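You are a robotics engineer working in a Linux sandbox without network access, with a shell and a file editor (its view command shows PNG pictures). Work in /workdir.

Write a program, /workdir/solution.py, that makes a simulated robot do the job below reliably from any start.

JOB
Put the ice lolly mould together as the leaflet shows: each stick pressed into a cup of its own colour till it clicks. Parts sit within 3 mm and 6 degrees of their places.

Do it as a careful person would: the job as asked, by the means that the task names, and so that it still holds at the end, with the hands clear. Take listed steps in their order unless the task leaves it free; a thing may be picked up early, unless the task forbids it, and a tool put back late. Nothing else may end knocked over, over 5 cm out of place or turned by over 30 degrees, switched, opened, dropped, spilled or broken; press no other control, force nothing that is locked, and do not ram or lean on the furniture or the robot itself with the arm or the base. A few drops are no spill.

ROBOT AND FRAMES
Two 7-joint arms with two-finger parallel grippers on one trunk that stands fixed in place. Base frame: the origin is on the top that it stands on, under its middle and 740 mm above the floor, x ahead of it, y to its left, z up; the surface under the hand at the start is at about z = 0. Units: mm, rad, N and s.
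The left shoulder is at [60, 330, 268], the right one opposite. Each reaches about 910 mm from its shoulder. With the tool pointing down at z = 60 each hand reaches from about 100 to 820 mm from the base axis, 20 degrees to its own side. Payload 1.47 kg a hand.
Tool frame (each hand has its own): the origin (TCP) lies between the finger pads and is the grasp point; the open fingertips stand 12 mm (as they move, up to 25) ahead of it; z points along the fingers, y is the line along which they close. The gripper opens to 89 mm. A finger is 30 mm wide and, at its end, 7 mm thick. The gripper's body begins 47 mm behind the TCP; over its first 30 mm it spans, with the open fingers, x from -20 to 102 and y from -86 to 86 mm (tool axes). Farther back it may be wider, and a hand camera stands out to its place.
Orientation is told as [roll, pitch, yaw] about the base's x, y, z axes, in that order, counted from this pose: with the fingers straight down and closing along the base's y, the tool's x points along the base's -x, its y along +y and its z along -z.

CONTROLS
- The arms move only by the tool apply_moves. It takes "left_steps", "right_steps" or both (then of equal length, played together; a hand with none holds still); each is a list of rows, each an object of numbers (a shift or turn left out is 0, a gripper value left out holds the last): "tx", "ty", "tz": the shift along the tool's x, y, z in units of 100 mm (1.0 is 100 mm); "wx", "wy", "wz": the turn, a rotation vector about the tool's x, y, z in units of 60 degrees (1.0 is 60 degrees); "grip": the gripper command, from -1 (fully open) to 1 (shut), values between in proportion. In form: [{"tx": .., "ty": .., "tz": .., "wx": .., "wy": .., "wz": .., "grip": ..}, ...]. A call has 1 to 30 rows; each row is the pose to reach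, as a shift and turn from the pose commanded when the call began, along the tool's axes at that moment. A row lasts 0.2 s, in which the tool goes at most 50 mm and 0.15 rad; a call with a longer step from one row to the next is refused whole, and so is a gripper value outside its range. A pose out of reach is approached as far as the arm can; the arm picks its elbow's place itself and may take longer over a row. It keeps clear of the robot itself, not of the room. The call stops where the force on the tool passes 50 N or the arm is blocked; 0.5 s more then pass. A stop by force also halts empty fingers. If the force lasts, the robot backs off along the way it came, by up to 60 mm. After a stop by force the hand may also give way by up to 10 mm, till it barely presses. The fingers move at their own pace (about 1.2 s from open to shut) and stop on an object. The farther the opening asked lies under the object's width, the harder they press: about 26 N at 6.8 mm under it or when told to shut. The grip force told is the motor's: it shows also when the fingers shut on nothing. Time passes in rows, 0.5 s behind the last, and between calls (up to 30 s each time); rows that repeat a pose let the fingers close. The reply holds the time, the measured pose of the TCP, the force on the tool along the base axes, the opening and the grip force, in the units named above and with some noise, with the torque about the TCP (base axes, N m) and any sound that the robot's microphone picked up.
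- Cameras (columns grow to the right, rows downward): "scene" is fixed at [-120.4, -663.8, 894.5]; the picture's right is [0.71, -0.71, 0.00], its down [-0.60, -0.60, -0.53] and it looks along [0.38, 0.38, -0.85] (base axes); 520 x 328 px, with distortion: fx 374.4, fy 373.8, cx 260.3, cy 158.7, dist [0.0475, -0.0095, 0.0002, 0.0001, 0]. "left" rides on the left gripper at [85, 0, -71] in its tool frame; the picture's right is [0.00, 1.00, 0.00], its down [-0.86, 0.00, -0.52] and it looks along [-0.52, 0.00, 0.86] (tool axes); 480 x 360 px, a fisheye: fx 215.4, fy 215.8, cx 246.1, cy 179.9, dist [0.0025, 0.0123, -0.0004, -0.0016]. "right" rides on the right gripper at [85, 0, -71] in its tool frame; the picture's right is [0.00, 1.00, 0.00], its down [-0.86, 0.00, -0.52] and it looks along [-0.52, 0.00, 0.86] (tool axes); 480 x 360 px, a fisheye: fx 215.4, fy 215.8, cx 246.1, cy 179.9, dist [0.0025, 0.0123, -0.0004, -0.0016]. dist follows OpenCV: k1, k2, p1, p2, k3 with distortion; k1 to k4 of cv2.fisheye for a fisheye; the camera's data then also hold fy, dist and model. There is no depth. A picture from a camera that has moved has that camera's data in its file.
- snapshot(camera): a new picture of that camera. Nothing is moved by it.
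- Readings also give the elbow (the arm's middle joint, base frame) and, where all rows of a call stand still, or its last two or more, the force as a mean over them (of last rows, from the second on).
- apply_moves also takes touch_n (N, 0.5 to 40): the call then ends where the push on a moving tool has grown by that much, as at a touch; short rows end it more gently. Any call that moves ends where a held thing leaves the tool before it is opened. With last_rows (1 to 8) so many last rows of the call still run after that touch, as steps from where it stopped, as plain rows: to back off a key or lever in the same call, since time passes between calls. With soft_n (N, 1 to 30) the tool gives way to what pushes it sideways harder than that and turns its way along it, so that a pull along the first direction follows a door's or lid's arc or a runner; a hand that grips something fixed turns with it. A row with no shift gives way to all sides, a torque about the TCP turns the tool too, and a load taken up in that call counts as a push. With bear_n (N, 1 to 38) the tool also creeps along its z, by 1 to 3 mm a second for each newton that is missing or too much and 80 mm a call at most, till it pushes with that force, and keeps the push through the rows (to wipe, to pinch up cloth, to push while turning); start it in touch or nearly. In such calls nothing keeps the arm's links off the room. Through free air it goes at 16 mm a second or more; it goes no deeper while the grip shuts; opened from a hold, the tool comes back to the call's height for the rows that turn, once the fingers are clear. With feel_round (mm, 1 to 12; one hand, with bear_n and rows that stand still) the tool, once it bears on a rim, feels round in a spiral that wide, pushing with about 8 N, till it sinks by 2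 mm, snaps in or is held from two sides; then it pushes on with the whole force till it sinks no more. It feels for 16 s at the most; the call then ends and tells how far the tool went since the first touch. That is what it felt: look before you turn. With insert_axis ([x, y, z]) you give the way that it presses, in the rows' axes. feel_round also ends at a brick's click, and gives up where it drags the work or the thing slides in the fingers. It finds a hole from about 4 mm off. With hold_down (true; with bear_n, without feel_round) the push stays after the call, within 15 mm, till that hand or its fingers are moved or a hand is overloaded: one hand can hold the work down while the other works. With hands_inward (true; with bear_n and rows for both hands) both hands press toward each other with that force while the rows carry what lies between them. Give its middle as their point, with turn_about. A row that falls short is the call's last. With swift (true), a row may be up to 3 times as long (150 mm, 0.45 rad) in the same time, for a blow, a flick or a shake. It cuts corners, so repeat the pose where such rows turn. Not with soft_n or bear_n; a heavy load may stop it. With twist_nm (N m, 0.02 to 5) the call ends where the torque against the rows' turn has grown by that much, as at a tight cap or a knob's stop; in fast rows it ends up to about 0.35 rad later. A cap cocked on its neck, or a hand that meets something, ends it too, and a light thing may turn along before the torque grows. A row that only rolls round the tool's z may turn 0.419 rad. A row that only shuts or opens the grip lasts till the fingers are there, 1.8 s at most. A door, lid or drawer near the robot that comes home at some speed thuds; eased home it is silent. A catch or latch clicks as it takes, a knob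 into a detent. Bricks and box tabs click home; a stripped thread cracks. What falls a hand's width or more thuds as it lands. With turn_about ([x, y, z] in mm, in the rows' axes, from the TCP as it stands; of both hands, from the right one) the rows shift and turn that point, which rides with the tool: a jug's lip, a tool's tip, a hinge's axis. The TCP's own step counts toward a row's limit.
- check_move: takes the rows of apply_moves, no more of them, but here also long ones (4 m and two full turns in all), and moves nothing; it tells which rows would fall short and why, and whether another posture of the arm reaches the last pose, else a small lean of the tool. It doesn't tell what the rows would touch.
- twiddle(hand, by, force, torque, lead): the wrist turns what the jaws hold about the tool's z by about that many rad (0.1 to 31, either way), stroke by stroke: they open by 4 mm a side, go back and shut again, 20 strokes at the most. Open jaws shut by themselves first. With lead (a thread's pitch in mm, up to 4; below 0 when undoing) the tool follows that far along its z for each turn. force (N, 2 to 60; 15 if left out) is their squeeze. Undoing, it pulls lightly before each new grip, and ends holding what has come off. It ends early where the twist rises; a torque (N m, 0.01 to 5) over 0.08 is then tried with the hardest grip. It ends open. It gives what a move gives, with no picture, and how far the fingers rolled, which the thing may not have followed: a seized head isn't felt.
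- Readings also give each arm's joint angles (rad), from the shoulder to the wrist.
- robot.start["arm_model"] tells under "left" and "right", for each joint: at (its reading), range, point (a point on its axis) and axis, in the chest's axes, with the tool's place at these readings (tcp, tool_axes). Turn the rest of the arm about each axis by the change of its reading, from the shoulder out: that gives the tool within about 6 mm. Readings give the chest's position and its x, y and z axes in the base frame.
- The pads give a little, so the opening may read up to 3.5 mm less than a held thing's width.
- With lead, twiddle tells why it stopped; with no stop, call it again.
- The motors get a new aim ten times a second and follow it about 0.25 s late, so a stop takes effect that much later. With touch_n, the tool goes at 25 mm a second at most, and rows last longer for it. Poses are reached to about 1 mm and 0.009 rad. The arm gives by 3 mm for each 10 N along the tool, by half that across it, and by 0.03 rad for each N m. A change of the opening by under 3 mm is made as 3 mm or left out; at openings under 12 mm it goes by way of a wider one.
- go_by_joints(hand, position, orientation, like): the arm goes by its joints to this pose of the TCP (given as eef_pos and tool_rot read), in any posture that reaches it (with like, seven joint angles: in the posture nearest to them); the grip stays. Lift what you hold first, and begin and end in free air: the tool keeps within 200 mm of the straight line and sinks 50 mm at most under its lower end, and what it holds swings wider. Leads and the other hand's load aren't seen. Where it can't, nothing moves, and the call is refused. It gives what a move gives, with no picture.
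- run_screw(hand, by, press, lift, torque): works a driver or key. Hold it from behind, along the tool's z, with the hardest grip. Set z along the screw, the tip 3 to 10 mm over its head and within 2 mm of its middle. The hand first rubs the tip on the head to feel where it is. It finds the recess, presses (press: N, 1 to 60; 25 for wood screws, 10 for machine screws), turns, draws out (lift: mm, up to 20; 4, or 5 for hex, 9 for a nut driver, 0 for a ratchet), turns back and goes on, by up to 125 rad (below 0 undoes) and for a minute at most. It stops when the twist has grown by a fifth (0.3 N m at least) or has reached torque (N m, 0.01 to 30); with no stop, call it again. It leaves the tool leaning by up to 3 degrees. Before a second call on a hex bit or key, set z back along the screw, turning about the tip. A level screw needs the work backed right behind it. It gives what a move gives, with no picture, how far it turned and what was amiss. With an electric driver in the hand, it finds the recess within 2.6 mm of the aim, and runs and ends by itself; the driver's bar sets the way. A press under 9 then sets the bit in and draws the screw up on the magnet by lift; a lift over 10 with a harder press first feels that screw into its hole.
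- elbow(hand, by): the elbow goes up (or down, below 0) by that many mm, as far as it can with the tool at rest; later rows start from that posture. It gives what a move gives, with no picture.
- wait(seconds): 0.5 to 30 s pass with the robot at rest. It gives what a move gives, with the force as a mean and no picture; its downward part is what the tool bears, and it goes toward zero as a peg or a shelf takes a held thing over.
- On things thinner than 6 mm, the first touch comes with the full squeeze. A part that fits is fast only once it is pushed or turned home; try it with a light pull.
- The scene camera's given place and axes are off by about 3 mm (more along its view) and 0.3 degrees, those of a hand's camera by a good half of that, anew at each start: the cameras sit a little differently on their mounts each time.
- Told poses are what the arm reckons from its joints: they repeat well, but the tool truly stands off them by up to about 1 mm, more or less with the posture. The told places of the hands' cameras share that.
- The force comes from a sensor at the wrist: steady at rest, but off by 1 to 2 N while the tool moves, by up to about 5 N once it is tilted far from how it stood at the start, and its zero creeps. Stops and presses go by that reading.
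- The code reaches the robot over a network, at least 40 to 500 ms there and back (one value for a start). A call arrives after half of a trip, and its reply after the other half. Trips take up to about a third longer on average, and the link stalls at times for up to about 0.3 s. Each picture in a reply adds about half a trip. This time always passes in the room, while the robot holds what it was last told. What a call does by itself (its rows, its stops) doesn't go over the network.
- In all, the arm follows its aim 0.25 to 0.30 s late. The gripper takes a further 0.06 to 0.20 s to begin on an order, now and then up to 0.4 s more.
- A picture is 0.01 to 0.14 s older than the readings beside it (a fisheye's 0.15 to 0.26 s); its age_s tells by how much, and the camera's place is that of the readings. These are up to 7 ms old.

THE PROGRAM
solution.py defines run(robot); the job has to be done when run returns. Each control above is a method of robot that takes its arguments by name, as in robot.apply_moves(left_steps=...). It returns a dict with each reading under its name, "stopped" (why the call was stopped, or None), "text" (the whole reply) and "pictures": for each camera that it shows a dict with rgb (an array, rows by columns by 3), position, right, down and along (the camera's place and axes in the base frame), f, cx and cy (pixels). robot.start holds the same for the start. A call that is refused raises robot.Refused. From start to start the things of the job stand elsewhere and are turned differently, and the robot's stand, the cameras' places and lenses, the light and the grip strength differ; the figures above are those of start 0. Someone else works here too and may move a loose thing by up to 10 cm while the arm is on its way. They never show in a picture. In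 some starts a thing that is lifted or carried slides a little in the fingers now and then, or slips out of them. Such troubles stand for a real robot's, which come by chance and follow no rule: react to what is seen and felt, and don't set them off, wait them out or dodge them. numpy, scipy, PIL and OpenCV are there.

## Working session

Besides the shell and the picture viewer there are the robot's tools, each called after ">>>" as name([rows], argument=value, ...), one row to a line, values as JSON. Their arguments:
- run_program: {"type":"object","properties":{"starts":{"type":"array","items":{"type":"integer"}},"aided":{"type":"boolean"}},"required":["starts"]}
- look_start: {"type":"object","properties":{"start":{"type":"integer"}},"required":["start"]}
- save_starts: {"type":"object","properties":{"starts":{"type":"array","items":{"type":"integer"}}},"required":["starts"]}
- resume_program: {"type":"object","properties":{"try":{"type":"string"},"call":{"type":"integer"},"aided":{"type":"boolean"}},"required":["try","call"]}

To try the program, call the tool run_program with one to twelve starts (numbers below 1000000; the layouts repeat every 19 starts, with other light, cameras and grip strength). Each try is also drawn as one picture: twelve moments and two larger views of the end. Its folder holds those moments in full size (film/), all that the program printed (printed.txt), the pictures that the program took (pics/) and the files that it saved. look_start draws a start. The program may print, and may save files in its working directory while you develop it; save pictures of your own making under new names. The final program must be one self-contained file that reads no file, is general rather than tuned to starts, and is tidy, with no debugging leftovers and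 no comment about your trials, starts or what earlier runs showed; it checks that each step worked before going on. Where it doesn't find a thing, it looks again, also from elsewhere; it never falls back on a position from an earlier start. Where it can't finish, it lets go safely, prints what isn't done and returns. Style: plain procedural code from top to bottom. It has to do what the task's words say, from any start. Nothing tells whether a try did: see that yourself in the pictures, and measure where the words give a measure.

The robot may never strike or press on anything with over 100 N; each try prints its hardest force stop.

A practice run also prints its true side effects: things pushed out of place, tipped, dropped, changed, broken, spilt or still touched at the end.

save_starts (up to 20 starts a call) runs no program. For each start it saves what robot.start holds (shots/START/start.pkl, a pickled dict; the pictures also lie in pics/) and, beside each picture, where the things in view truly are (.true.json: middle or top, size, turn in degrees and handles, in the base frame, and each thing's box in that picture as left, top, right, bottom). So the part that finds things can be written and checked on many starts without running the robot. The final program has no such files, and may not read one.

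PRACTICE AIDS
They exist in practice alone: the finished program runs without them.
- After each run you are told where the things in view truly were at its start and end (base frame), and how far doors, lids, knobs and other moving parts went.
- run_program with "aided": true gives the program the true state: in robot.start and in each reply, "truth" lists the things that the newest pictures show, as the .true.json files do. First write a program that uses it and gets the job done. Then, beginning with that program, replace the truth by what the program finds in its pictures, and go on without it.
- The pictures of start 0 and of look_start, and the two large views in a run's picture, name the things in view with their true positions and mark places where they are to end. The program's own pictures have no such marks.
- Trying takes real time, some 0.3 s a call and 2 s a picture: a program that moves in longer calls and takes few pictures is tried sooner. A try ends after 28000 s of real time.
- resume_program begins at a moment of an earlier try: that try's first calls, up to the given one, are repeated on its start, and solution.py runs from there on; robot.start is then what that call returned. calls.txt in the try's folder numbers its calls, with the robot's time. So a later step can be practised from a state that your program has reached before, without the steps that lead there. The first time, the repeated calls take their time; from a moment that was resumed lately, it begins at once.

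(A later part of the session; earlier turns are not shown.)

View /workdir/v/all0.png

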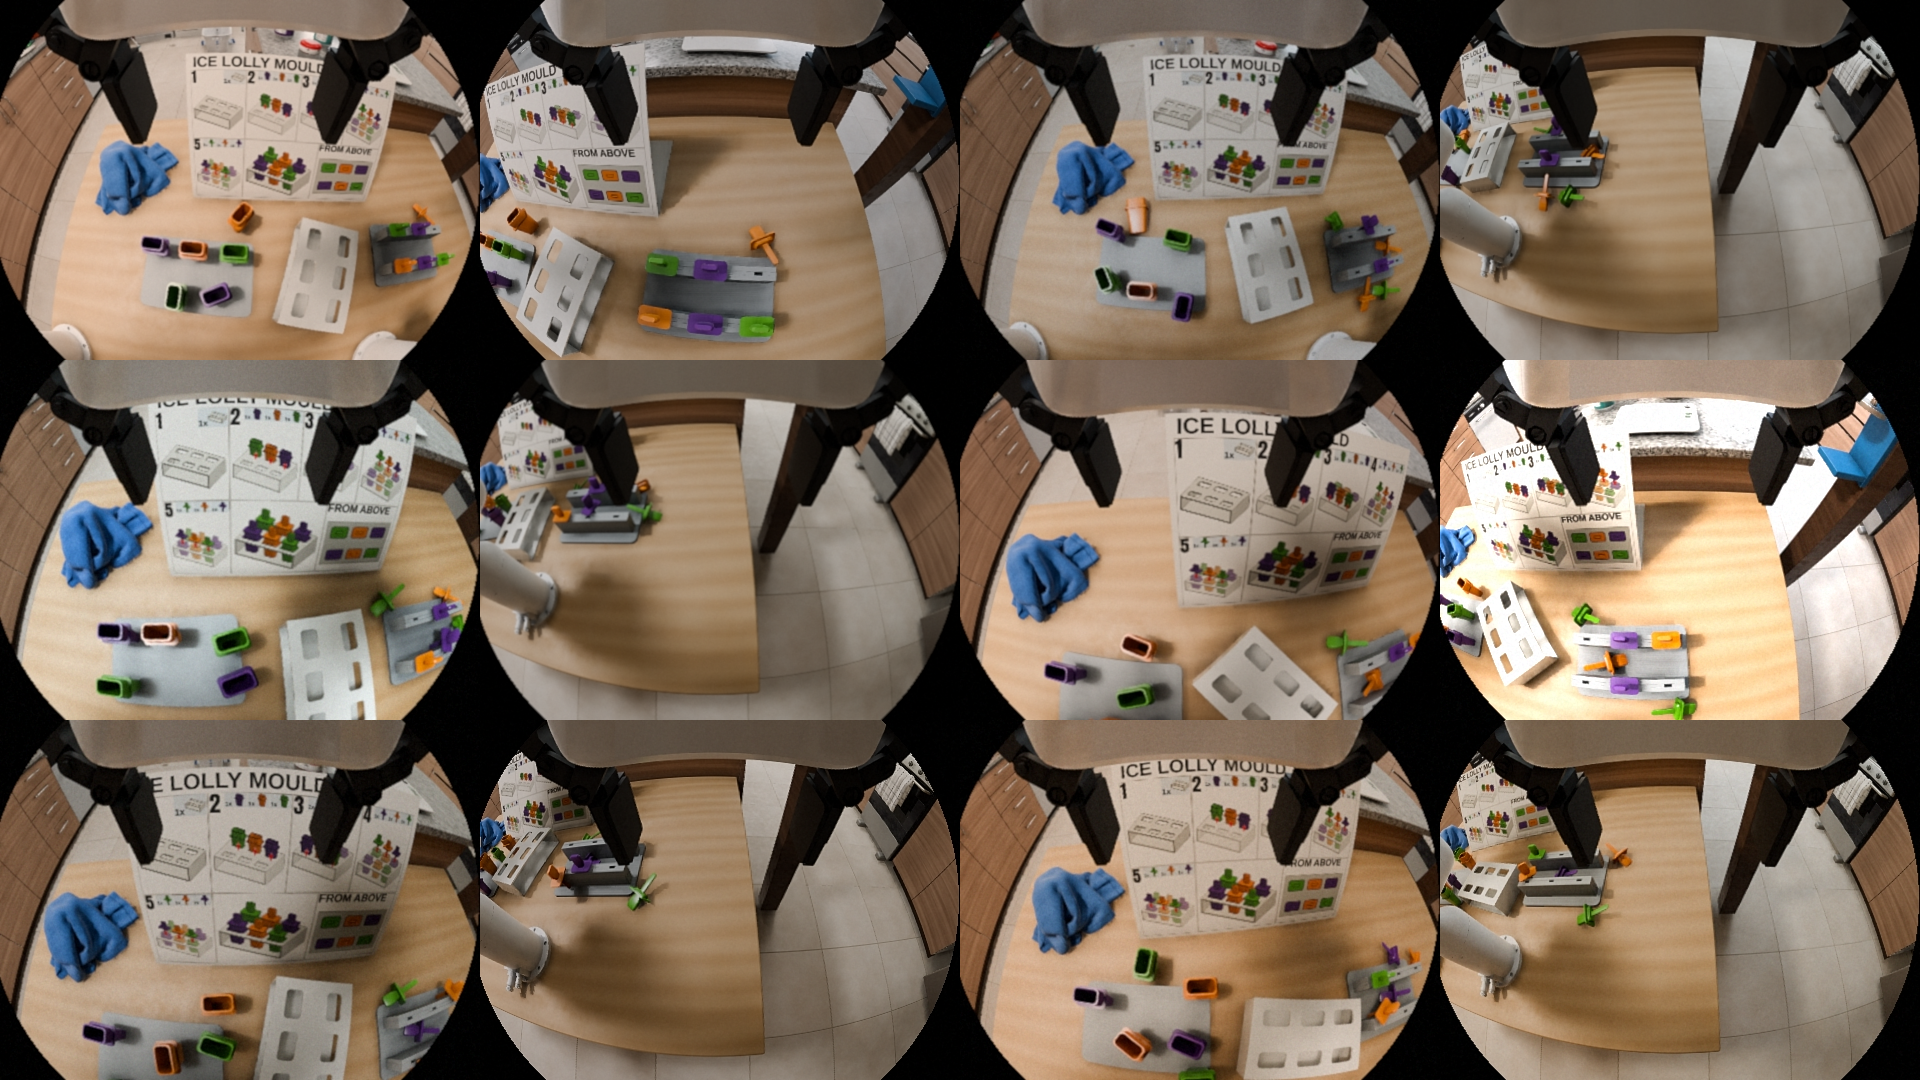

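```bash
cd /workdir; cat > truths.py <<'E'
import json,glob
for s in range(4,19):
    seen={}
    for c in ['scene','left','right']:
        for t in json.load(open(f'shots/{s}/pics/000_{c}.true.json'))['things']:
            seen[(t['name'],tuple(t.get('centre',t.get('top',[0]))))]=t
    print('== start',s)
    out=[]
    for k in sorted(seen,key=lambda k:(k[0].split()[-1],k[0])):
        t=seen[k]
        if 'yaw' not in t: out.append(str(t)); continue
        n=t['name'].replace('lolly ','').split()
        out.append(f"{n[0][:2] if n[-1] in('cup','stick') else n[0]}{n[-1][0].upper()}{[int(v) for v in t['centre']]}y{int(t['yaw'])}"+(f"t{t['tilt']}" if t['tilt'] else ''))
    print(' '.join(out).replace(', ',','))
E
python3 truths.py
```

```text
== start 4
cupB[282,45,4]y-90 stickB[273,-464,28]y-87 grC[209,114,46]y-2 grC[306,-3,46]y-72 orC[380,-3,38]y-108 orC[242,45,46]y-90 puC[242,-27,46]y-90 puC[322,117,46]y-90 mouldL[560,-263,133]y-88 rackR[295,-194,30]y-138 grS[183,-548,22]y-5t114 grS[359,-369,22]y157t114 orS[267,-420,26]y20t111 orS[317,-534,55]y-87 puS[313,-462,55]y-87 puS[233,-466,55]y-87
== start 5
cupB[282,45,4]y-90 grC[227,116,46]y105 grC[327,-59,46]y72 orC[305,8,46]y11 orC[387,-60,38]y-86 puC[221,-25,46]y-93 puC[322,117,46]y-90 {'name': 'dial','centre': [800.0,-240.0,208.0],'moves': 'turns','axis': [0.0,0.0,-1.0],'pivot': [800.0,-240.0,199.0],'now': 0.0,'shut_open': [0.0,355.0]} mouldL[555,-153,133]y-90 rackR[317,-186,30]y-11 grS[210,-588,18]y-130t111 grS[374,-402,22]y-166t107 orS[220,-398,53]y0t8 orS[342,-518,54]y-145t6 puS[283,-444,26]y161t111 puS[242,-455,55]y-90
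== start 6
cupB[282,45,4]y-90 grC[209,-43,46]y-87 grC[382,36,38]y-7 orC[346,-48,46]y92 orC[259,47,46]y56 puC[264,-29,46]y-114 puC[322,117,46]y-90 mouldL[559,-138,133]y-85 rackR[252,-216,30]y81 grS[182,-558,18]y-164t111 grS[322,-383,55]y-90 orS[260,-380,54]y-56t5 orS[350,-588,18]y-38t111 puS[376,-490,21]y-35t101 puS[281,-466,26]y175t111 {'name': 'blue school t-shirt','centre': [500.0,224.0,32.0],'corners': [[548.0,106.0,8.0],[599.0,180.0,2.0],[430.0,323.0,4.0],[399.0,275.0,4.0]],'top_z': 111.0,'own_corners': [[421.0,219.0,1.0],[493.0,228.0,1.0],[549.0,126.0,1.0],[445.0,301.0,1.0]],'lies_open': 0.2,'neck': [584.0,202.0,5.0],'box': [446,222,483,263]}
== start 7
cupB[279,44,4]y-85 stickB[292,-468,28]y-98 grC[234,113,46]y-85 grC[315,-45,46]y105 orC[207,34,46]y76 orC[383,-66,38]y144 puC[245,-31,46]y-85 puC[314,119,46]y-85 mouldL[535,-242,133]y-90 rackR[248,-238,30]y-3 grS[200,-551,24]y-141t115 grS[341,-402,55]y-98 orS[262,-392,55]y-98 orS[364,-565,24]y-10t116 puS[332,-474,55]y-98 puS[252,-463,55]y-98
== start 8
cupB[282,45,4]y-90 stickB[285,-456,28]y-88 grC[386,74,38]y68 grC[281,-50,46]y-1 orC[322,45,46]y-90 orC[375,-67,38]y93 puC[253,16,46]y164 puC[280,115,46]y79 mouldL[541,-136,133]y-93 rackR[264,-177,30]y1 grS[248,-529,55]y-88 grS[383,-377,18]y160t111 orS[281,-354,26]y-143t124 orS[372,-575,22]y-48t114 puS[350,-458,51]y152t13 puS[264,-442,54]y5t3
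== start 9
cupB[290,95,4]y-94 stickB[282,-405,28]y-90 grC[231,141,46]y-14 grC[384,154,38]y91 orC[241,6,46]y-177 orC[270,86,46]y-5 puC[314,7,46]y-42 puC[335,165,46]y-94 mouldL[552,-115,133]y-84 rackR[292,-140,30]y170 grS[188,-397,22]y-165t114 grS[322,-333,55]y-90 orS[242,-333,55]y-90 orS[336,-473,54]y-103t1 puS[378,-409,21]y-27t104 puS[281,-408,26]y-23t111
== start 10
cupB[273,119,4]y-99 stickB[267,-355,28]y-90 grC[385,156,38]y-14 grC[362,32,38]y-134 orC[312,113,46]y-99 orC[233,126,46]y-99 puC[222,54,46]y-99 puC[323,184,46]y-99 mouldL[521,-158,133]y-94 rackR[267,-161,30]y179 grS[258,-449,26]y127t111 grS[307,-283,55]y-90 orS[227,-283,55]y-90 orS[361,-484,18]y82t111 puS[307,-355,55]y-90 puS[227,-355,55]y-90
== start 11
cupB[282,45,4]y-90 grC[284,51,46]y-78 grC[300,-58,46]y-68 orC[385,31,38]y147 orC[382,-58,38]y-113 puC[242,-27,46]y-90 puC[322,117,46]y-90 mouldL[558,-146,133]y-86 rackR[251,-216,30]y-81 grS[228,-597,18]y-113t111 grS[322,-383,55]y-90 orS[242,-383,55]y-90 orS[291,-550,26]y-131t111 puS[322,-455,55]y-90 puS[242,-455,55]y-90 {'name': 'blue school t-shirt','centre': [500.0,224.0,32.0],'corners': [[548.0,106.0,8.0],[599.0,180.0,2.0],[430.0,323.0,4.0],[399.0,275.0,4.0]],'top_z': 111.0,'own_corners': [[421.0,219.0,1.0],[493.0,228.0,1.0],[549.0,126.0,1.0],[445.0,301.0,1.0]],'lies_open': 0.2,'neck': [584.0,202.0,5.0],'box': [444,221,482,262]}
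== start 12
cupB[272,28,4]y-85 stickB[282,-455,28]y-90 grC[227,96,46]y-85 grC[376,-33,38]y142 orC[312,31,46]y-85 orC[232,25,46]y-85 puC[147,-19,14]y-108t82 puC[279,-55,46]y144 mouldL[542,-217,133]y-85 rackR[268,-258,30]y173 grS[192,-534,22]y-31t114 grS[322,-383,55]y-90 orS[242,-383,55]y-90 orS[362,-560,18]y108t111 puS[340,-455,54]y77t8 puS[242,-455,55]y-90
== start 13
cupB[292,45,4]y-86 grC[274,115,46]y-69 grC[336,-24,46]y-86 orC[408,32,14]y119t82 orC[235,38,46]y44 puC[241,-57,46]y51 puC[326,120,46]y-86 mouldL[555,-188,133]y-88 rackR[282,-205,30]y-90 grS[202,-595,18]y-113t111 grS[299,-347,17]y180t104 orS[242,-383,55]y-90 orS[281,-528,26]y3t111 puS[322,-455,55]y-90 puS[242,-455,55]y-90 {'name': 'blue school t-shirt','centre': [500.0,224.0,32.0],'corners': [[548.0,106.0,8.0],[599.0,180.0,2.0],[430.0,323.0,4.0],[399.0,275.0,4.0]],'top_z': 111.0,'own_corners': [[421.0,219.0,1.0],[493.0,228.0,1.0],[549.0,126.0,1.0],[445.0,301.0,1.0]],'lies_open': 0.2,'neck': [584.0,202.0,5.0],'box': [437,216,479,258]}
== start 14
cupB[282,45,4]y-90 grC[265,-33,46]y73 grC[354,-53,46]y70 orC[210,-19,46]y87 orC[230,49,46]y-10 puC[385,52,38]y48 puC[261,115,46]y-167 mouldL[500,-262,133]y-89 rackR[247,-213,30]y41 grS[237,-530,55]y-94 grS[326,-392,55]y-94 orS[246,-387,55]y-94 orS[274,-577,18]y-3t111 puS[321,-464,55]y-94 puS[242,-458,55]y-94 {'name': 'blue school t-shirt','centre': [500.0,224.0,32.0],'corners': [[547.0,107.0,8.0],[599.0,180.0,2.0],[429.0,324.0,4.0],[399.0,275.0,4.0]],'top_z': 111.0,'own_corners': [[421.0,220.0,1.0],[493.0,228.0,1.0],[549.0,126.0,1.0],[445.0,301.0,1.0]],'lies_open': 0.2,'neck': [584.0,202.0,5.0],'box': [441,220,486,270]}
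== start 15
cupB[282,45,4]y-90 grC[242,117,46]y-90 grC[397,-9,14]y135t82 orC[353,51,46]y71 orC[259,13,46]y-40 puC[224,-64,46]y167 puC[322,117,46]y-90 mouldL[539,-247,133]y-85 rackR[287,-219,30]y22 grS[270,-556,26]y114t111 grS[286,-389,26]y-18t111 orS[242,-383,55]y-90 orS[322,-527,55]y-90 puS[322,-455,55]y-90 puS[242,-455,55]y-90 {'name': 'blue school t-shirt','centre': [500.0,224.0,32.0],'corners': [[548.0,106.0,8.0],[599.0,180.0,2.0],[430.0,323.0,4.0],[399.0,275.0,4.0]],'top_z': 111.0,'own_corners': [[421.0,219.0,1.0],[493.0,228.0,1.0],[549.0,126.0,1.0],[445.0,301.0,1.0]],'lies_open': 0.2,'neck': [584.0,202.0,5.0],'box': [435,215,478,258]}
== start 16
cupB[233,51,4]y-96 grC[321,-54,38]y-112 grC[249,1,46]y-63 orC[366,49,14]y109t82 orC[166,55,46]y89 puC[185,-17,46]y-96 puC[313,107,46]y-104 mouldL[499,-245,133]y-90 rackR[269,-226,30]y167 grS[121,-518,18]y159t111 grS[269,-388,55]y-91 orS[189,-386,55]y-91 orS[297,-547,26]y137t124 puS[230,-448,27]y-94t68 puS[187,-458,55]y-87 {'name': 'blue school t-shirt','centre': [450.0,224.0,32.0],'corners': [[497.0,107.0,8.0],[549.0,180.0,2.0],[379.0,324.0,4.0],[349.0,275.0,4.0]],'top_z': 111.0,'own_corners': [[371.0,220.0,1.0],[443.0,228.0,1.0],[499.0,126.0,1.0],[395.0,301.0,1.0]],'lies_open': 0.2,'neck': [534.0,202.0,5.0],'box': [442,213,479,252]}
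== start 17
cupB[282,45,4]y-90 grC[242,117,46]y-90 grC[407,-44,23]y-2t81 orC[384,35,38]y-143 orC[242,45,46]y-90 puC[209,-27,46]y47 puC[322,117,46]y-90 mouldL[555,-265,133]y-90 rackR[298,-196,30]y102 grS[202,-577,18]y-165t111 grS[340,-383,55]y-95 orS[261,-376,55]y-95 orS[310,-577,23]y-78t115 puS[295,-486,26]y150t111 puS[119,-497,26]y-133t112 {'name': 'blue school t-shirt','centre': [500.0,224.0,32.0],'corners': [[547.0,107.0,8.0],[599.0,180.0,2.0],[429.0,324.0,4.0],[399.0,275.0,4.0]],'top_z': 111.0,'own_corners': [[421.0,220.0,1.0],[493.0,228.0,1.0],[549.0,126.0,1.0],[445.0,301.0,1.0]],'lies_open': 0.2,'neck': [584.0,202.0,5.0],'box': [446,222,493,279]}
== start 18
cupB[282,45,4]y-90 grC[242,117,46]y-90 grC[306,51,46]y-81 orC[377,-27,38]y-112 orC[223,37,46]y147 puC[220,-60,46]y-75 puC[322,117,46]y-90 mouldL[523,-207,133]y-90 rackR[329,-197,30]y-93 grS[195,-555,26]y-120t124 grS[314,-387,55]y-92 orS[282,-334,23]y-87t115 orS[288,-564,26]y-93t111 puS[267,-491,27]y-81t68 puS[231,-456,55]y-94 {'name': 'blue school t-shirt','centre': [500.0,224.0,32.0],'corners': [[547.0,107.0,8.0],[599.0,180.0,2.0],[429.0,324.0,4.0],[399.0,275.0,4.0]],'top_z': 111.0,'own_corners': [[421.0,220.0,1.0],[493.0,228.0,1.0],[549.0,126.0,1.0],[445.0,301.0,1.0]],'lies_open': 0.2,'neck': [584.0,202.0,5.0],'box': [447,220,490,273]}
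```

View /workdir/v/all1.png

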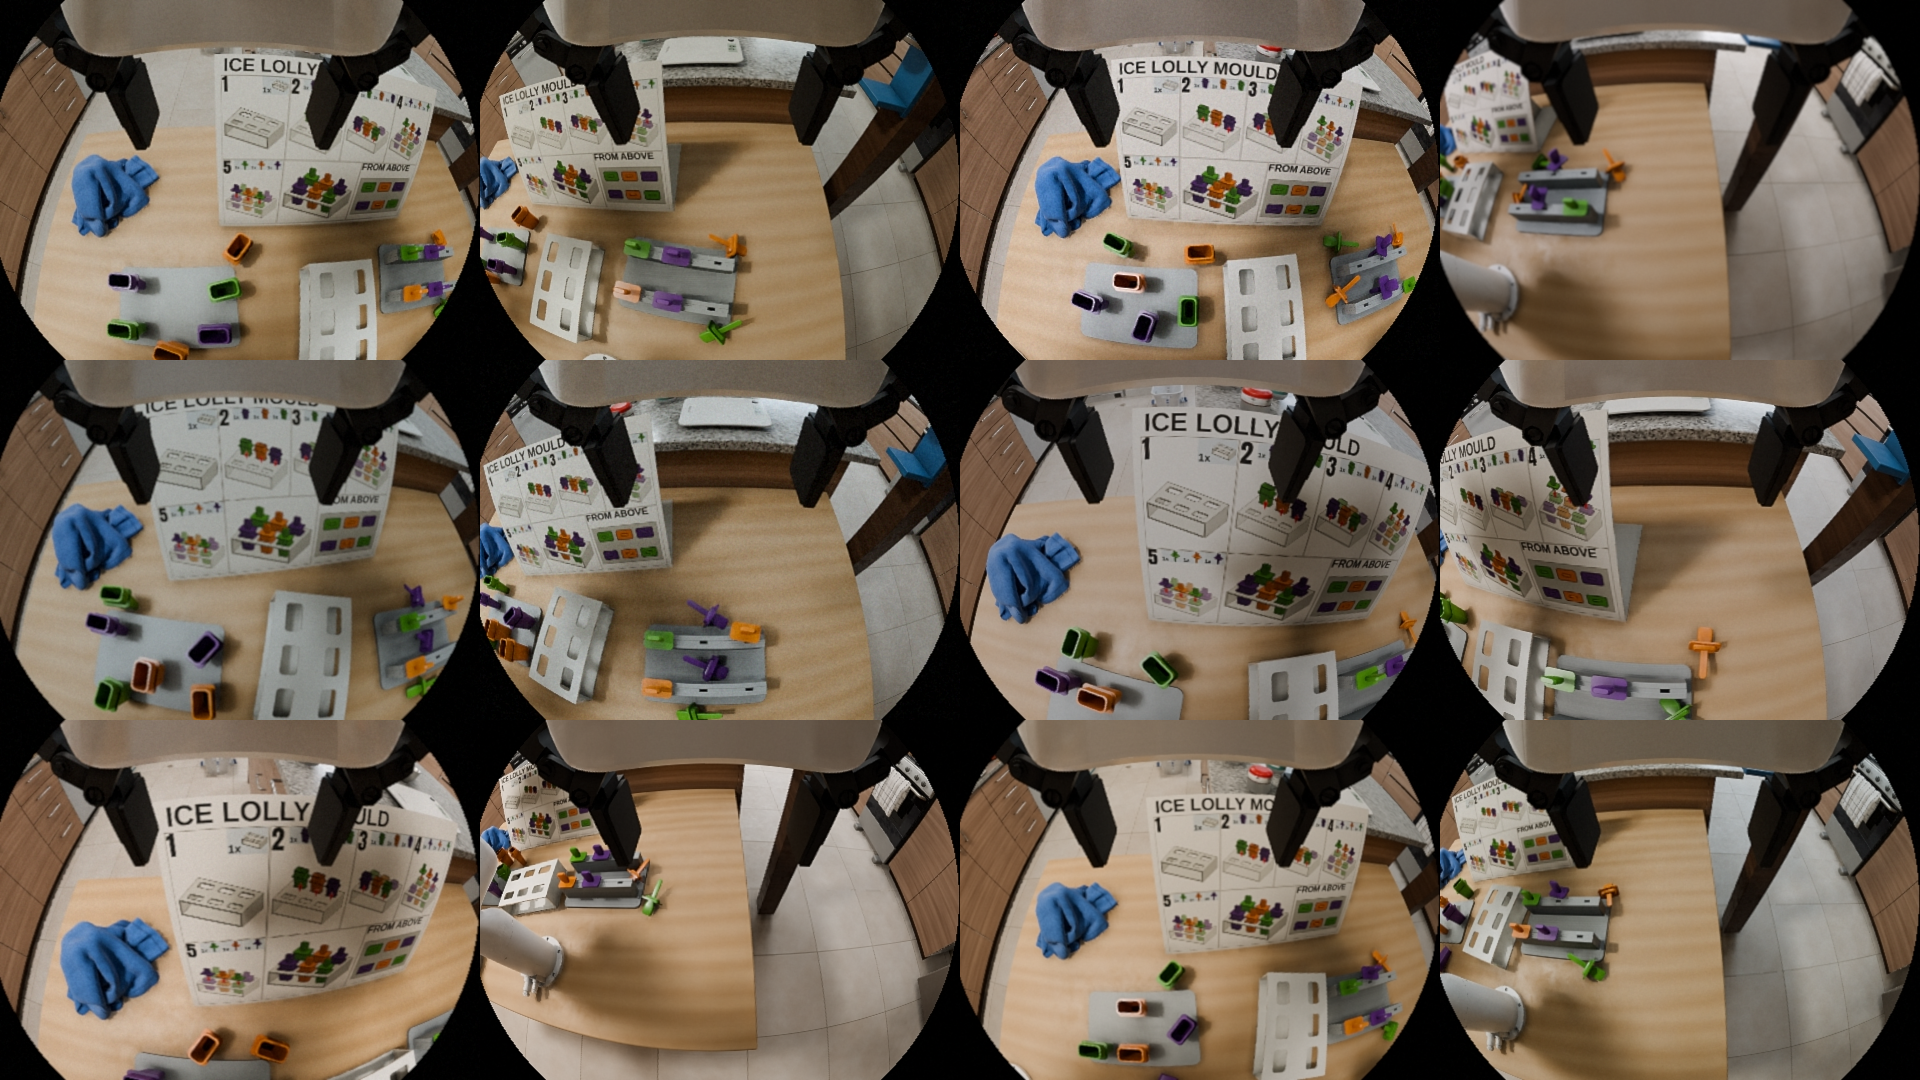

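View /workdir/v/all2.png

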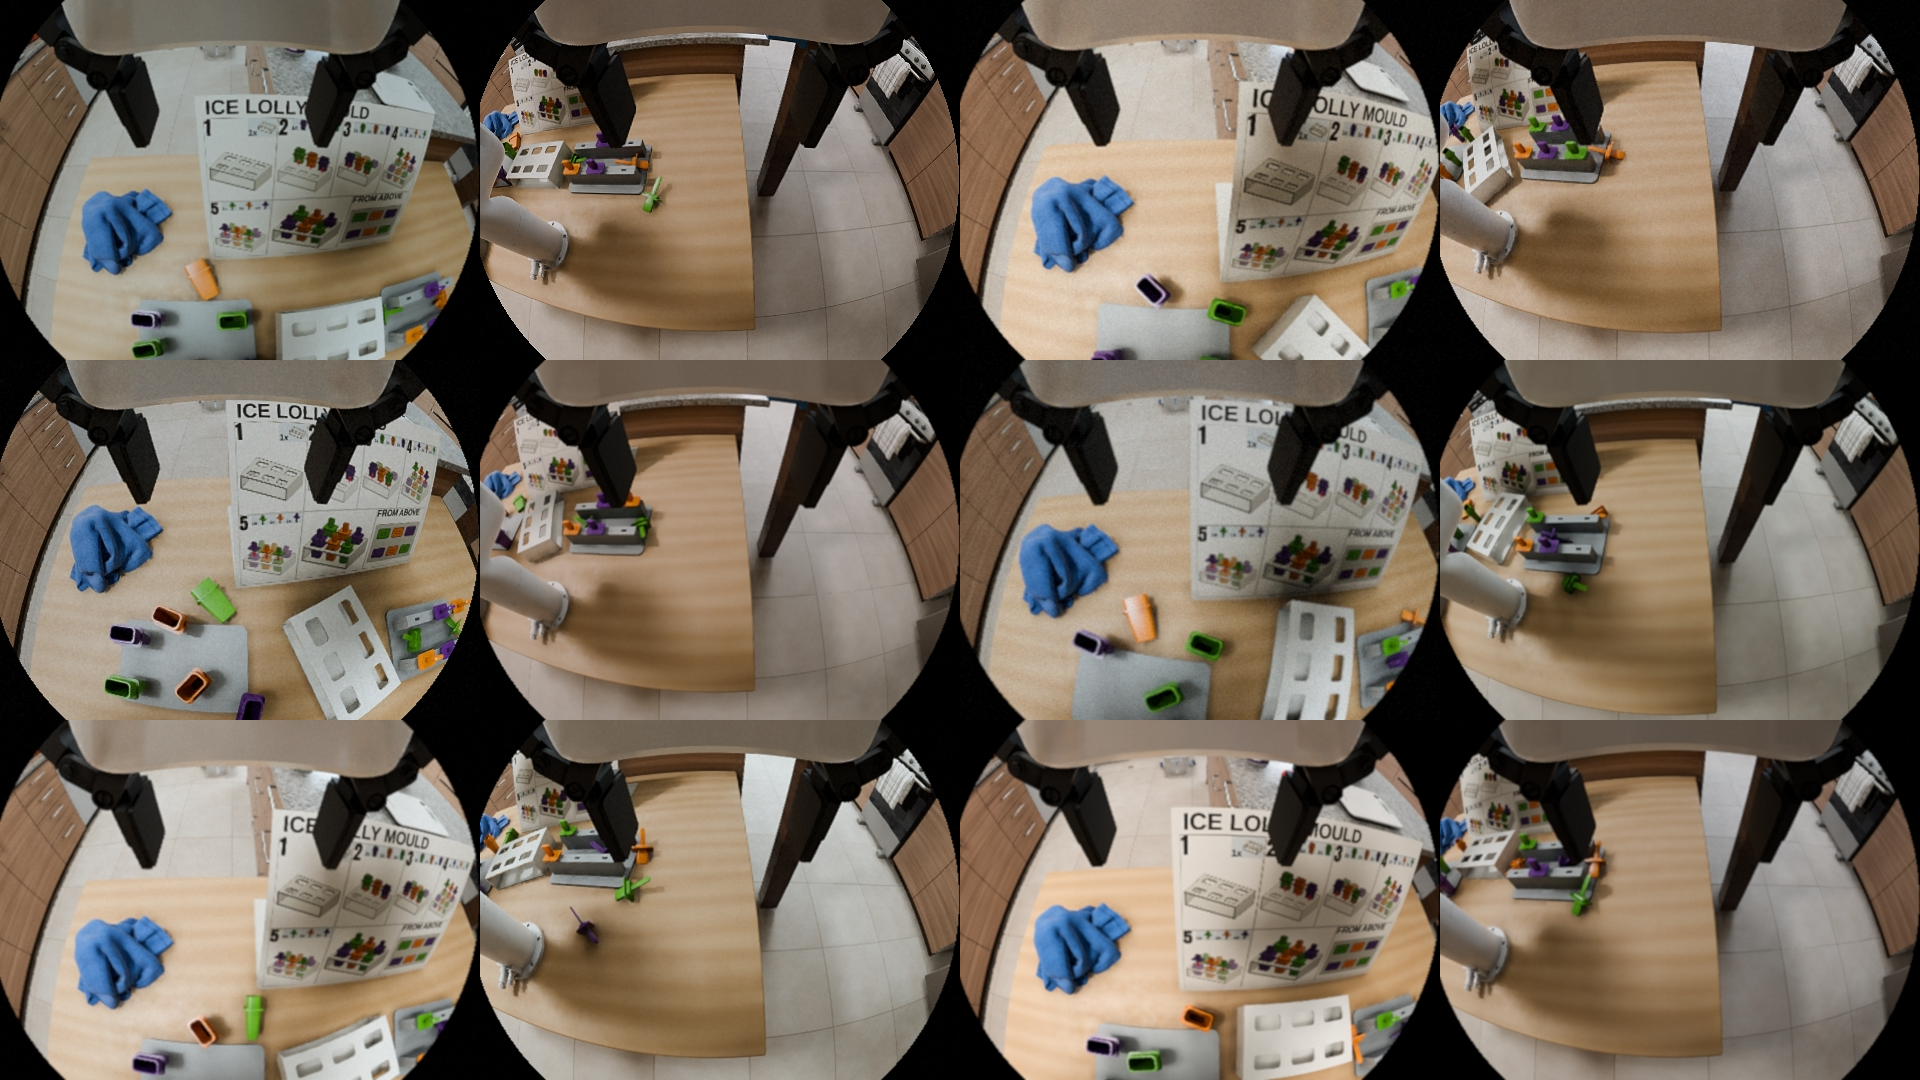

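```bash
cd /workdir; mkdir -p dev; cat > dev/base.py <<'E'
import pickle, json
import numpy as np
from scipy.spatial.transform import Rotation as Rot
DOWN = np.diag([-1.0, 1.0, -1.0])
def rz(a): return Rot.from_rotvec([0,0,a]).as_matrix()
def ry(a): return Rot.from_rotvec([0,a,0]).as_matrix()
def rx(a): return Rot.from_rotvec([a,0,0]).as_matrix()
S={}
LOG=[]
def keep(r):
    S['r']=r
    return r
def pose(h):
    r=S['r']
    return np.array(r[h+'_eef_pos'],float), Rot.from_euler('xyz',r[h+'_tool_rot']).as_matrix()@DOWN
def rows_to(h,p,R,grip=None,step=45,n=None):
    p0,R0=pose(h)
    d=R0.T@(np.array(p,float)-p0); w=Rot.from_matrix(R0.T@R).as_rotvec()
    if n is None: n=max(1,int(np.ceil(max(np.linalg.norm(d)/step,np.linalg.norm(w)/0.14))))
    rows=[]
    for i in range(1,n+1):
        a=d*i/n/100; b=w*i/n/(np.pi/3)
        r=dict(tx=a[0],ty=a[1],tz=a[2],wx=b[0],wy=b[1],wz=b[2])
        if grip is not None: r['grip']=grip
        rows.append({k:float(v) for k,v in r.items()})
    return rows
def move(robot,h,p,R=None,grip=None,step=45,**kw):
    if R is None: R=pose(h)[1]
    rows=rows_to(h,p,R,grip,step)
    r=keep(robot.apply_moves(**{h+'_steps':rows},**kw))
    pp,RR=pose(h)
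    print(h,'->',np.round(p,1),'at',pp,'rot err %.3f'%Rot.from_matrix(RR.T@R).magnitude(),'stop',r['stopped'],'F',r[h+'_ft_force'],'gap',r[h+'_finger_gap'],'t',r['time'],'pics',list(r.get('pictures',{})), 'q',r[h+'_joint angles'])
    return r
def grip(robot,h,g):
    r=keep(robot.apply_moves(**{h+'_steps':[dict(grip=g)]}))
    print(h,'grip',g,'gap',r[h+'_finger_gap'],r[h+'_gripper_force'],r['stopped'],r['time'])
    return r
def snap(robot,c,tag=''):
    r=keep(robot.snapshot(camera=c))
    LOG.append(dict(tag=tag,cam=c,pic=r['pictures'][c],truth=r.get('truth'),state={k:v for k,v in r.items() if k not in('pictures','text','truth')}))
    pickle.dump(LOG,open('log.pkl','wb'))
    return r
E
cat > dev/e1.py <<'E'
def run(robot):
    keep(robot.start)
    print(robot.start.keys())
    r=move(robot,'right',[330,-450,200],DOWN)
    print(r['text'])
    r=snap(robot,'right'); print(r['text'])
    for p,yaw,t in [([300,-400,125],0,0),([390,-510,70],0,0),([300,-540,90],0,0),([290,-550,90],-1.2,0),([290,-540,90],1.2,0),([250,-333,125],1.5,0),([250,-333,125],0,0),([225,-333,120],0,-0.5)]:
        q=pose('right')[0]
        move(robot,'right',[q[0],q[1],150])
        move(robot,'right',[p[0],p[1],150],rz(yaw)@ry(t)@DOWN)
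        move(robot,'right',p)
        snap(robot,'right')
    move(robot,'right',[300,-500,300],DOWN)
    for p,yaw,t in [([320,-145,220],0,0),([320,-145,110],0,0),([250,-145,110],0,0),([200,-145,110],0,0),([280,-145,110],1.5,0),([268,-50,130],-1.5,0),([330,110,115],0,0),([260,110,115],0,0),([400,32,105],0,0),([380,60,110],1.0,0)]:
        q=pose('left')[0]
        move(robot,'left',[q[0],q[1],max(150,q[2])])
        move(robot,'left',[p[0],p[1],max(150,p[2])],rz(yaw)@ry(t)@DOWN)
        move(robot,'left',p)
        snap(robot,'left')
    snap(robot,'scene')
E
cat dev/base.py dev/e1.py > solution.py
```

```text
(no output)
```

>>> run_program(starts=[0], aided=true)

```text
start 0: the program crashed; ended at 2 s after 2 calls; force stops 0; side effects: none; picture: runs/003_start0/film.png
truly, at the start (base frame, mm): lolly rack middle [268.0, -145.0, 30.0], turned -84.0 degrees; purple lolly cup middle [248.0, 39.0, 46.0], turned -91.0 degrees; orange lolly cup middle [435.0, 134.0, 14.0], turned 88.0 degrees; green lolly cup middle [316.0, 132.0, 46.0], turned -175.0 degrees; green lolly cup middle [314.0, 13.0, 46.0], turned 46.0 degrees; orange lolly cup middle [250.0, 111.0, 46.0], turned -91.0 degrees; purple lolly cup middle [386.0, 32.0, 38.0], turned 146.0 degrees; purple lolly stick middle [322.0, -405.0, 55.0], turned -90.0 degrees; orange lolly stick middle [242.0, -333.0, 55.0], turned -90.0 degrees; green lolly stick middle [274.0, -526.0, 18.0], turned 6.0 degrees; green lolly stick middle [322.0, -333.0, 55.0], turned -90.0 degrees; orange lolly stick middle [378.0, -508.0, 16.0], turned -56.0 degrees; purple lolly stick middle [93.0, -506.0, 18.0], turned 33.0 degrees; lolly mould leaflet middle [533.0, -168.0, 133.0], turned -91.0 degrees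; lolly stick board middle [282.0, -405.0, 28.0], turned -90.0 degrees; lolly cup board middle [290.0, 110.0, 4.0], turned -91.0 degrees
truly, at the end (base frame, mm): lolly rack middle [268.0, -145.0, 30.0], turned -84.0 degrees; purple lolly cup middle [248.0, 39.0, 46.0], turned -91.0 degrees; orange lolly cup middle [435.0, 134.0, 14.0], turned 88.0 degrees; green lolly cup middle [316.0, 132.0, 46.0], turned -175.0 degrees; green lolly cup middle [314.0, 13.0, 46.0], turned 46.0 degrees; orange lolly cup middle [250.0, 111.0, 46.0], turned -91.0 degrees; purple lolly cup middle [386.0, 32.0, 38.0], turned 146.0 degrees; purple lolly stick middle [322.0, -405.0, 55.0], turned -90.0 degrees; orange lolly stick middle [242.0, -333.0, 55.0], turned -90.0 degrees; green lolly stick middle [274.0, -526.0, 18.0], turned 6.0 degrees; green lolly stick middle [322.0, -333.0, 55.0], turned -90.0 degrees; orange lolly stick middle [378.0, -508.0, 16.0], turned -56.0 degrees; purple lolly stick middle [93.0, -506.0, 18.0], turned 33.0 degrees; lolly stick board middle [282.0, -405.0, 28.0], turned -90.0 degrees; lolly mould leaflet middle [533.0, -168.0, 133.0], turned -91.0 degrees; lolly cup board middle [290.0, 110.0, 4.0], turned -91.0 degrees
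dict_keys(['stopped', 'text', 'time', 'left_eef_pos', 'left_tool_rot', 'left_ft_force', 'left_ft_torque', 'left_finger_gap', 'left_gripper_force', 'left_joint angles', 'left_elbow', 'right_eef_pos', 'right_tool_rot', 'right_ft_force', 'right_ft_torque', 'right_finger_gap', 'right_gripper_force', 'right_joint angles', 'right_elbow', 'chest position', 'chest axes', 'truth', 'pictures', 'arm_model'])
right -> [ 330 -450  200] at [ 330.5 -450.2  201.1] rot err 0.003 stop None F [0.2, 0.0, 0.1] gap 88.8 t 1.5 pics [] q [-0.904, -0.648, 0.44, 2.639, 0.288, 1.121, 2.468]
time: 1.5
left_eef_pos: [385.4, -68.5, 360.2]
left_tool_rot: [0.0, 0.0, -0.002]
left_ft_force: [0.1, 0.1, -0.1]
left_ft_torque: [-0.01, 0.01, -0.01]
left_finger_gap: 88.8
left_gripper_force: 0.0
left_joint angles: [0.845, 0.136, 0.047, 1.497, -0.007, 1.508, -2.251]
left_elbow: [119.1, 260.2, 550.9]
right_eef_pos: [330.5, -450.2, 201.1]
right_tool_rot: [-0.002, 0.002, -0.002]
right_ft_force: [0.2, 0.0, 0.1]
right_ft_torque: [-0.01, 0.02, 0.01]
right_finger_gap: 88.8
right_gripper_force: 0.0
right_joint angles: [-0.904, -0.648, 0.44, 2.639, 0.288, 1.121, 2.468]
right_elbow: [-8.0, -206.8, 529.9]
right joints allow a turn about the tool's z of: [1.047, -6.283]
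chest position: [-0.0, -0.0, 268.0]
chest axes: [[1.0, 0.0, 0.0], [0.0, 1.0, 0.0], [0.0, 0.0, 1.0]]
taken
Traceback (most recent call last):
  File "solution.py", line 50, in run
    q=pose('right')[0]
      ~~~~^^^^^^^^^
  File "solution.py", line 15, in pose
    return np.array(r[h+'_eef_pos'],float), Rot.from_euler('xyz',r[h+'_tool_rot']).as_matrix()@DOWN
                    ~^^^^^^^^^^^^^^
KeyError: 'right_eef_pos'
```

```bash
cd /workdir; python3 - <<'E'
s=open('dev/base.py').read()
s=s.replace("r=keep(robot.snapshot(camera=c))","r=robot.snapshot(camera=c)").replace("for k,v in r.items() if k not in('pictures','text','truth')","for k,v in S['r'].items() if k not in('pictures','text','truth')")
open('dev/base.py','w').write(s)
E
sed -i "s/    print(r\['text'\])$//; s/r=snap(robot,'right'); print(r\['text'\])/r=snap(robot,'right'); print(r.keys())/" dev/e1.py
cat dev/base.py dev/e1.py > solution.py
```

```text
(no output)
```

>>> run_program(starts=[0], aided=true)

```text
start 0: the program ran to its end; ended at 98 s after 76 calls; force stops 0; side effects: none; picture: runs/004_start0/film.png
truly, at the start (base frame, mm): lolly rack middle [268.0, -145.0, 30.0], turned -84.0 degrees; purple lolly cup middle [248.0, 39.0, 46.0], turned -91.0 degrees; orange lolly cup middle [435.0, 134.0, 14.0], turned 88.0 degrees; green lolly cup middle [316.0, 132.0, 46.0], turned -175.0 degrees; green lolly cup middle [314.0, 13.0, 46.0], turned 46.0 degrees; orange lolly cup middle [250.0, 111.0, 46.0], turned -91.0 degrees; purple lolly cup middle [386.0, 32.0, 38.0], turned 146.0 degrees; purple lolly stick middle [322.0, -405.0, 55.0], turned -90.0 degrees; orange lolly stick middle [242.0, -333.0, 55.0], turned -90.0 degrees; green lolly stick middle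 [274.0, -526.0, 18.0], turned 6.0 degrees; green lolly stick middle [322.0, -333.0, 55.0], turned -90.0 degrees; orange lolly stick middle [378.0, -508.0, 16.0], turned -56.0 degrees; purple lolly stick middle [93.0, -506.0, 18.0], turned 33.0 degrees; lolly mould leaflet middle [533.0, -168.0, 133.0], turned -91.0 degrees; lolly stick board middle [282.0, -405.0, 28.0], turned -90.0 degrees; lolly cup board middle [290.0, 110.0, 4.0], turned -91.0 degrees
truly, at the end (base frame, mm): lolly rack middle [268.0, -145.0, 30.0], turned -84.0 degrees; purple lolly cup middle [248.0, 39.0, 46.0], turned -91.0 degrees; orange lolly cup middle [435.0, 134.0, 14.0], turned 88.0 degrees; green lolly cup middle [316.0, 132.0, 46.0], turned -175.0 degrees; green lolly cup middle [314.0, 13.0, 46.0], turned 46.0 degrees; orange lolly cup middle [250.0, 111.0, 46.0], turned -91.0 degrees; purple lolly cup middle [386.0, 32.0, 38.0], turned 146.0 degrees; purple lolly stick middle [322.0, -405.0, 55.0], turned -90.0 degrees; orange lolly stick middle [242.0, -333.0, 55.0], turned -90.0 degrees; green lolly stick middle [274.0, -526.0, 18.0], turned 6.0 degrees; green lolly stick middle [322.0, -333.0, 55.0], turned -90.0 degrees; orange lolly stick middle [378.0, -508.0, 16.0], turned -56.0 degrees; purple lolly stick middle [93.0, -506.0, 18.0], turned 33.0 degrees; lolly cup board middle [290.0, 110.0, 4.0], turned -91.0 degrees; blue school t-shirt middle [500.0, 274.0, 32.0], its own corners (two of the hem, then the upper outer ends) [[421.0, 269.0, 1.0], [493.0, 278.0, 1.0], [549.0, 176.0, 1.0], [445.0, 351.0, 1.0]], the middle of its top edge [584.0, 252.0, 5.0], 20% lying open; lolly mould leaflet middle [533.0, -168.0, 133.0], turned -91.0 degrees
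4  150. ] at [ 280.  -144.6  150.2] rot err 0.004 stop None F [-0.1, -0.2, -0.3] gap 88.8 t 69.7 pics [] q [1.122, 0.258, 0.016, 1.948, 0.0, 0.937, -0.501]
left -> [268 -50 150] at [267.8 -50.1 151. ] rot err 0.009 stop None F [-0.3, -0.2, 0.5] gap 88.8 t 76.2 pics [] q [-0.37, 1.075, 1.749, 2.211, -1.073, 1.408, -2.803]
left -> [268 -50 130] at [267.4 -49.3 130. ] rot err 0.009 stop None F [0.0, 0.5, 0.2] gap 88.8 t 77.2 pics [] q [-0.36, 1.082, 1.698, 2.232, -1.11, 1.372, -2.789]
left -> [267.4 -49.3 150. ] at [268.4 -49.8 149.9] rot err 0.000 stop None F [0.0, 0.3, 0.1] gap 88.8 t 78.8 pics [] q [-0.368, 1.066, 1.742, 2.208, -1.068, 1.405, -2.805]
left -> [330 110 150] at [329.3 110.4 149.9] rot err 0.003 stop None F [-0.1, 0.1, 0.3] gap 88.8 t 81.8 pics [] q [-1.089, 1.004, 1.934, 2.508, -0.956, 1.312, -1.696]
left -> [330 110 115] at [329.9 109.8 115.3] rot err 0.006 stop None F [-0.1, 0.1, 0.2] gap 88.8 t 82.9 pics [] q [-1.058, 0.99, 1.824, 2.543, -1.035, 1.23, -1.676]
left -> [329.9 109.8 150. ] at [330.3 109.6 149.6] rot err 0.004 stop None F [0.2, 0.0, 0.2] gap 88.8 t 84.5 pics [] q [-1.087, 1.002, 1.93, 2.506, -0.956, 1.309, -1.698]
left -> [260 110 150] at [260.5 110.6 150.2] rot err 0.005 stop None F [0.2, 0.3, 0.0] gap 88.8 t 85.8 pics [] q [-1.143, 1.049, 2.084, 2.67, -0.901, 1.318, -1.562]
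left -> [260 110 115] at [259.1 110.3 114.6] rot err 0.006 stop None F [-0.3, 0.2, 0.0] gap 88.8 t 86.8 pics [] q [-1.119, 1.016, 1.965, 2.714, -0.988, 1.223, -1.541]
left -> [259.1 110.3 150. ] at [259.2 109.5 150.8] rot err 0.006 stop None F [0.1, -0.2, 0.3] gap 88.8 t 88.4 pics [] q [-1.138, 1.052, 2.084, 2.67, -0.899, 1.319, -1.559]
left -> [400  32 150] at [400.5  31.9 148.6] rot err 0.009 stop None F [0.1, 0.1, 0.0] gap 88.8 t 90.1 pics [] q [-0.675, 0.887, 1.639, 2.149, -0.941, 1.271, -1.747]
left -> [400  32 105] at [399.4  32.  104.4] rot err 0.002 stop None F [-0.1, 0.4, -0.1] gap 88.8 t 91.2 pics [] q [-0.634, 0.906, 1.527, 2.192, -1.018, 1.18, -1.714]
left -> [399.4  32.  150. ] at [399.3  32.3 150.8] rot err 0.004 stop None F [0.2, 0.0, 0.0] gap 88.8 t 93.0 pics [] q [-0.686, 0.871, 1.644, 2.157, -0.93, 1.258, -1.751]
left -> [380  60 150] at [380.1  60.2 148.9] rot err 0.003 stop None F [0.1, 0.2, 0.1] gap 88.8 t 95.5 pics [] q [-0.881, 0.679, 1.712, 2.297, -0.768, 1.107, -0.86]
left -> [380  60 110] at [380.3  60.3 110.8] rot err 0.003 stop None F [0.2, 0.2, 0.2] gap 88.8 t 96.7 pics [] q [-0.803, 0.672, 1.58, 2.334, -0.827, 1.007, -0.833]
```

```bash
cd /workdir; ls runs/004_start0 runs/004_start0/*/ | head -70; head -c 3500 runs/004_start0/printed.txt; cat > dev/mont.py <<'E'
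import sys,pickle,numpy as np,cv2
def mont(ims,cols,out,labels=None):
    h=max(i.shape[0] for i in ims); w=max(i.shape[1] for i in ims)
    rows=(len(ims)+cols-1)//cols
    W=np.zeros((rows*h,cols*w,3),np.uint8)
    for k,i in enumerate(ims):
        i=np.ascontiguousarray(i)
        if labels is not None: cv2.putText(i,str(labels[k]),(3,14),cv2.FONT_HERSHEY_SIMPLEX,0.5,(255,0,0),1,cv2.LINE_AA)
        W[(k//cols)*h:(k//cols)*h+i.shape[0],(k%cols)*w:(k%cols)*w+i.shape[1]]=i
    cv2.imwrite(out,W[...,::-1])
E
python3 - <<'E'
import sys; sys.path.insert(0,'dev')
from mont import *
import glob
L=pickle.load(open(glob.glob('runs/004_start0/**/log.pkl',recursive=True)[0],'rb'))
ims=[cv2.resize(l['pic']['rgb'][::-1,::-1][60:,40:440],None,fx=1.6,fy=1.6,interpolation=cv2.INTER_CUBIC) for l in L[:9]]
mont(ims,3,'v/m.png',range(9))
ims=[cv2.resize(l['pic']['rgb'][::-1,::-1][60:,40:440],None,fx=1.6,fy=1.6,interpolation=cv2.INTER_CUBIC) for l in L[10:19]]
mont(ims,3,'v/m2.png',range(10,19))
E
```

```text
runs/004_start0:
calls.txt
film
film.png
log.pkl
pics
printed.txt
solution.py

runs/004_start0/film/:
00_0s.png
01_11s.png
02_17s.png
03_28s.png
04_38s.png
05_44s.png
06_55s.png
07_60s.png
08_76s.png
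09_87s.png
10_93s.png
11_98s.png

runs/004_start0/pics/:
000_left.json
000_left.png
000_right.json
000_right.png
000_scene.json
000_scene.png
002_right.json
002_right.png
007_right.json
007_right.png
011_right.json
011_right.png
016_right.json
016_right.png
021_right.json
021_right.png
027_right.json
027_right.png
032_right.json
032_right.png
037_right.json
037_right.png
042_right.json
042_right.png
048_left.json
048_left.png
052_left.json
052_left.png
057_left.json
057_left.png
062_left.json
062_left.png
067_left.json
067_left.png
072_left.json
072_left.png
077_left.json
077_left.png
081_left.json
081_left.png
086_left.json
086_left.png
091_left.json
091_left.png
092_scene.json
092_scene.png
dict_keys(['stopped', 'text', 'time', 'left_eef_pos', 'left_tool_rot', 'left_ft_force', 'left_ft_torque', 'left_finger_gap', 'left_gripper_force', 'left_joint angles', 'left_elbow', 'right_eef_pos', 'right_tool_rot', 'right_ft_force', 'right_ft_torque', 'right_finger_gap', 'right_gripper_force', 'right_joint angles', 'right_elbow', 'chest position', 'chest axes', 'truth', 'pictures', 'arm_model'])
right -> [ 330 -450  200] at [ 329.8 -449.5  200. ] rot err 0.003 stop None F [0.1, 0.1, -0.2] gap 88.8 t 1.5 pics [] q [-0.904, -0.649, 0.44, 2.642, 0.288, 1.121, 2.468]
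dict_keys(['stopped', 'text', 'taken', 'truth', 'pictures'])
right -> [ 329.8 -449.5  150. ] at [ 329.9 -450.1  150.2] rot err 0.000 stop None F [-0.1, -0.1, 0.1] gap 88.8 t 3.3 pics [] q [-0.901, -0.567, 0.485, 2.74, 0.314, 0.939, 2.47]
right -> [ 300 -400  150] at [ 299.8 -399.4  149.1] rot err 0.005 stop None F [0.1, -0.2, 0.1] gap 88.8 t 4.5 pics [] q [-0.763, -0.805, 0.497, 2.869, 0.405, 1.047, 2.531]
right -> [ 300 -400  125] at [ 299.9 -400.8  125.7] rot err 0.006 stop None F [0.1, -0.3, 0.2] gap 88.8 t 5.6 pics [] q [-0.763, -0.74, 0.527, 2.908, 0.429, 0.949, 2.524]
right -> [ 299.9 -400.8  150. ] at [ 300.1 -400.5  150.4] rot err 0.004 stop None F [-0.1, -0.1, 0.2] gap 88.8 t 7.2 pics [] q [-0.766, -0.803, 0.492, 2.866, 0.401, 1.049, 2.525]
right -> [ 390 -510  150] at [ 390.4 -509.8  149.4] rot err 0.006 stop None F [0.1, 0.4, 0.1] gap 88.8 t 9.0 pics [] q [-1.037, -0.232, 0.531, 2.494, 0.155, 0.857, 2.515]
right -> [ 390 -510   70] at [ 390.9 -509.6   70.1] rot err 0.003 stop None F [0.0, 0.2, 0.1] gap 88.8 t 10.3 pics [] q [-1.054, -0.012, 0.557, 2.574, 0.016, 0.583, 2.623]
right -> [ 390.9 -509.6  150. ] at [ 390.3 -509.8  150.4] rot err 0.005 stop None F [0.0, -0.1, 0.4] gap 88.8 t 12.1 pics [] q [-1.019, -0.236, 0.513, 2.498, 0.152, 0.855, 2.515]
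right -> [ 300 -540  150] at [ 299.9 -539.6  149.4] rot err 0.005 stop None F [0.0, 0.2, 0.5] gap 88.8 t 13.7 pics [] q [-1.091, -0.44, 0.372, 2.679, 0.206, 0.887, 2.262]
right -> [ 300 -540   90] at [ 299.4 -540.    89.4] rot err 0.003 stop None F [-0.3, -0.1, -0.1] gap 88.8 t 15.0 pics [] q [-1.107, -0.278, 0.41, 2.754, 0.185, 0.653, 2.288]
right -> [ 299.4 -540.   150. ] at [ 299.9 -539.6  150.4] rot err 0.005 stop None F [-0.3, -0.2, 0.1] gap 88.8 t 16.8 pics [] q [-1.084, -0.443, 0.363, 2.679, 0.201, 0.888, 2.267]
right -> [ 290 -550  150] at [ 289.7 -550.1  149.6] rot err 0.005 stop None F [-0.3, -0.2, 0.2] gap 88.8 t 19.4 pics [] q [-1.747, -0.691, 0.948, 2.641, 0.639, 1.052, 3.058]
right -> [ 290 -550   90] at [ 290.2 -550.3   90.2] rot err 0.002 stop None F [0.0, -0.1, -0.1] gap 88.8 t 20.7 pics [] q [-1.957, -0.702, 1.251, 2.69, 0.867, 0.934, 2.929]
right -> [ 290.2 -550.3  150. ] at [ 290.  -549.6  150.5] rot err 0.004 stop None F [0.0, -0.1, 0.0] gap 88.8 t 22.5 pics [] q [-1.861, -0.81, 1.035, 2.628, 0.756, 1.14, 2.964]
right -> [ 290 -540  150] at [ 289.7 -540.3  149.1] rot err 0.003 stop None F [0.0, -0.2, 0.0] gap 88.8 t 27.0 pics [] q [-1.372, -0.531, 0.628, 2.688, 0.377, 0.937, 0.899]
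right -> [ 290 -540   90] at [ 290.2 -540.1   90.7] rot err 0.004 stop None F [0.1, 0.2, -0.4] gap 88.8 t 28.3 pics [] q [-1.422, -0.365, 0.731, 2.763, 0.379, 0.7, 0.922]
right -> [ 290.2 -540.1  150. ] at [ 290.1 -540.1  149.5] rot err 0.006 stop None F [0.2, 0.0, -0.1] gap 88.8 t 30.0 pics [] q [-1.372, -0.534, 0.63, 2.688, 0.379, 0.937, 0.897]
right -> [ 250 -333  150] at [ 250.  -333.4  150.3] rot err 0.006 stop None
```

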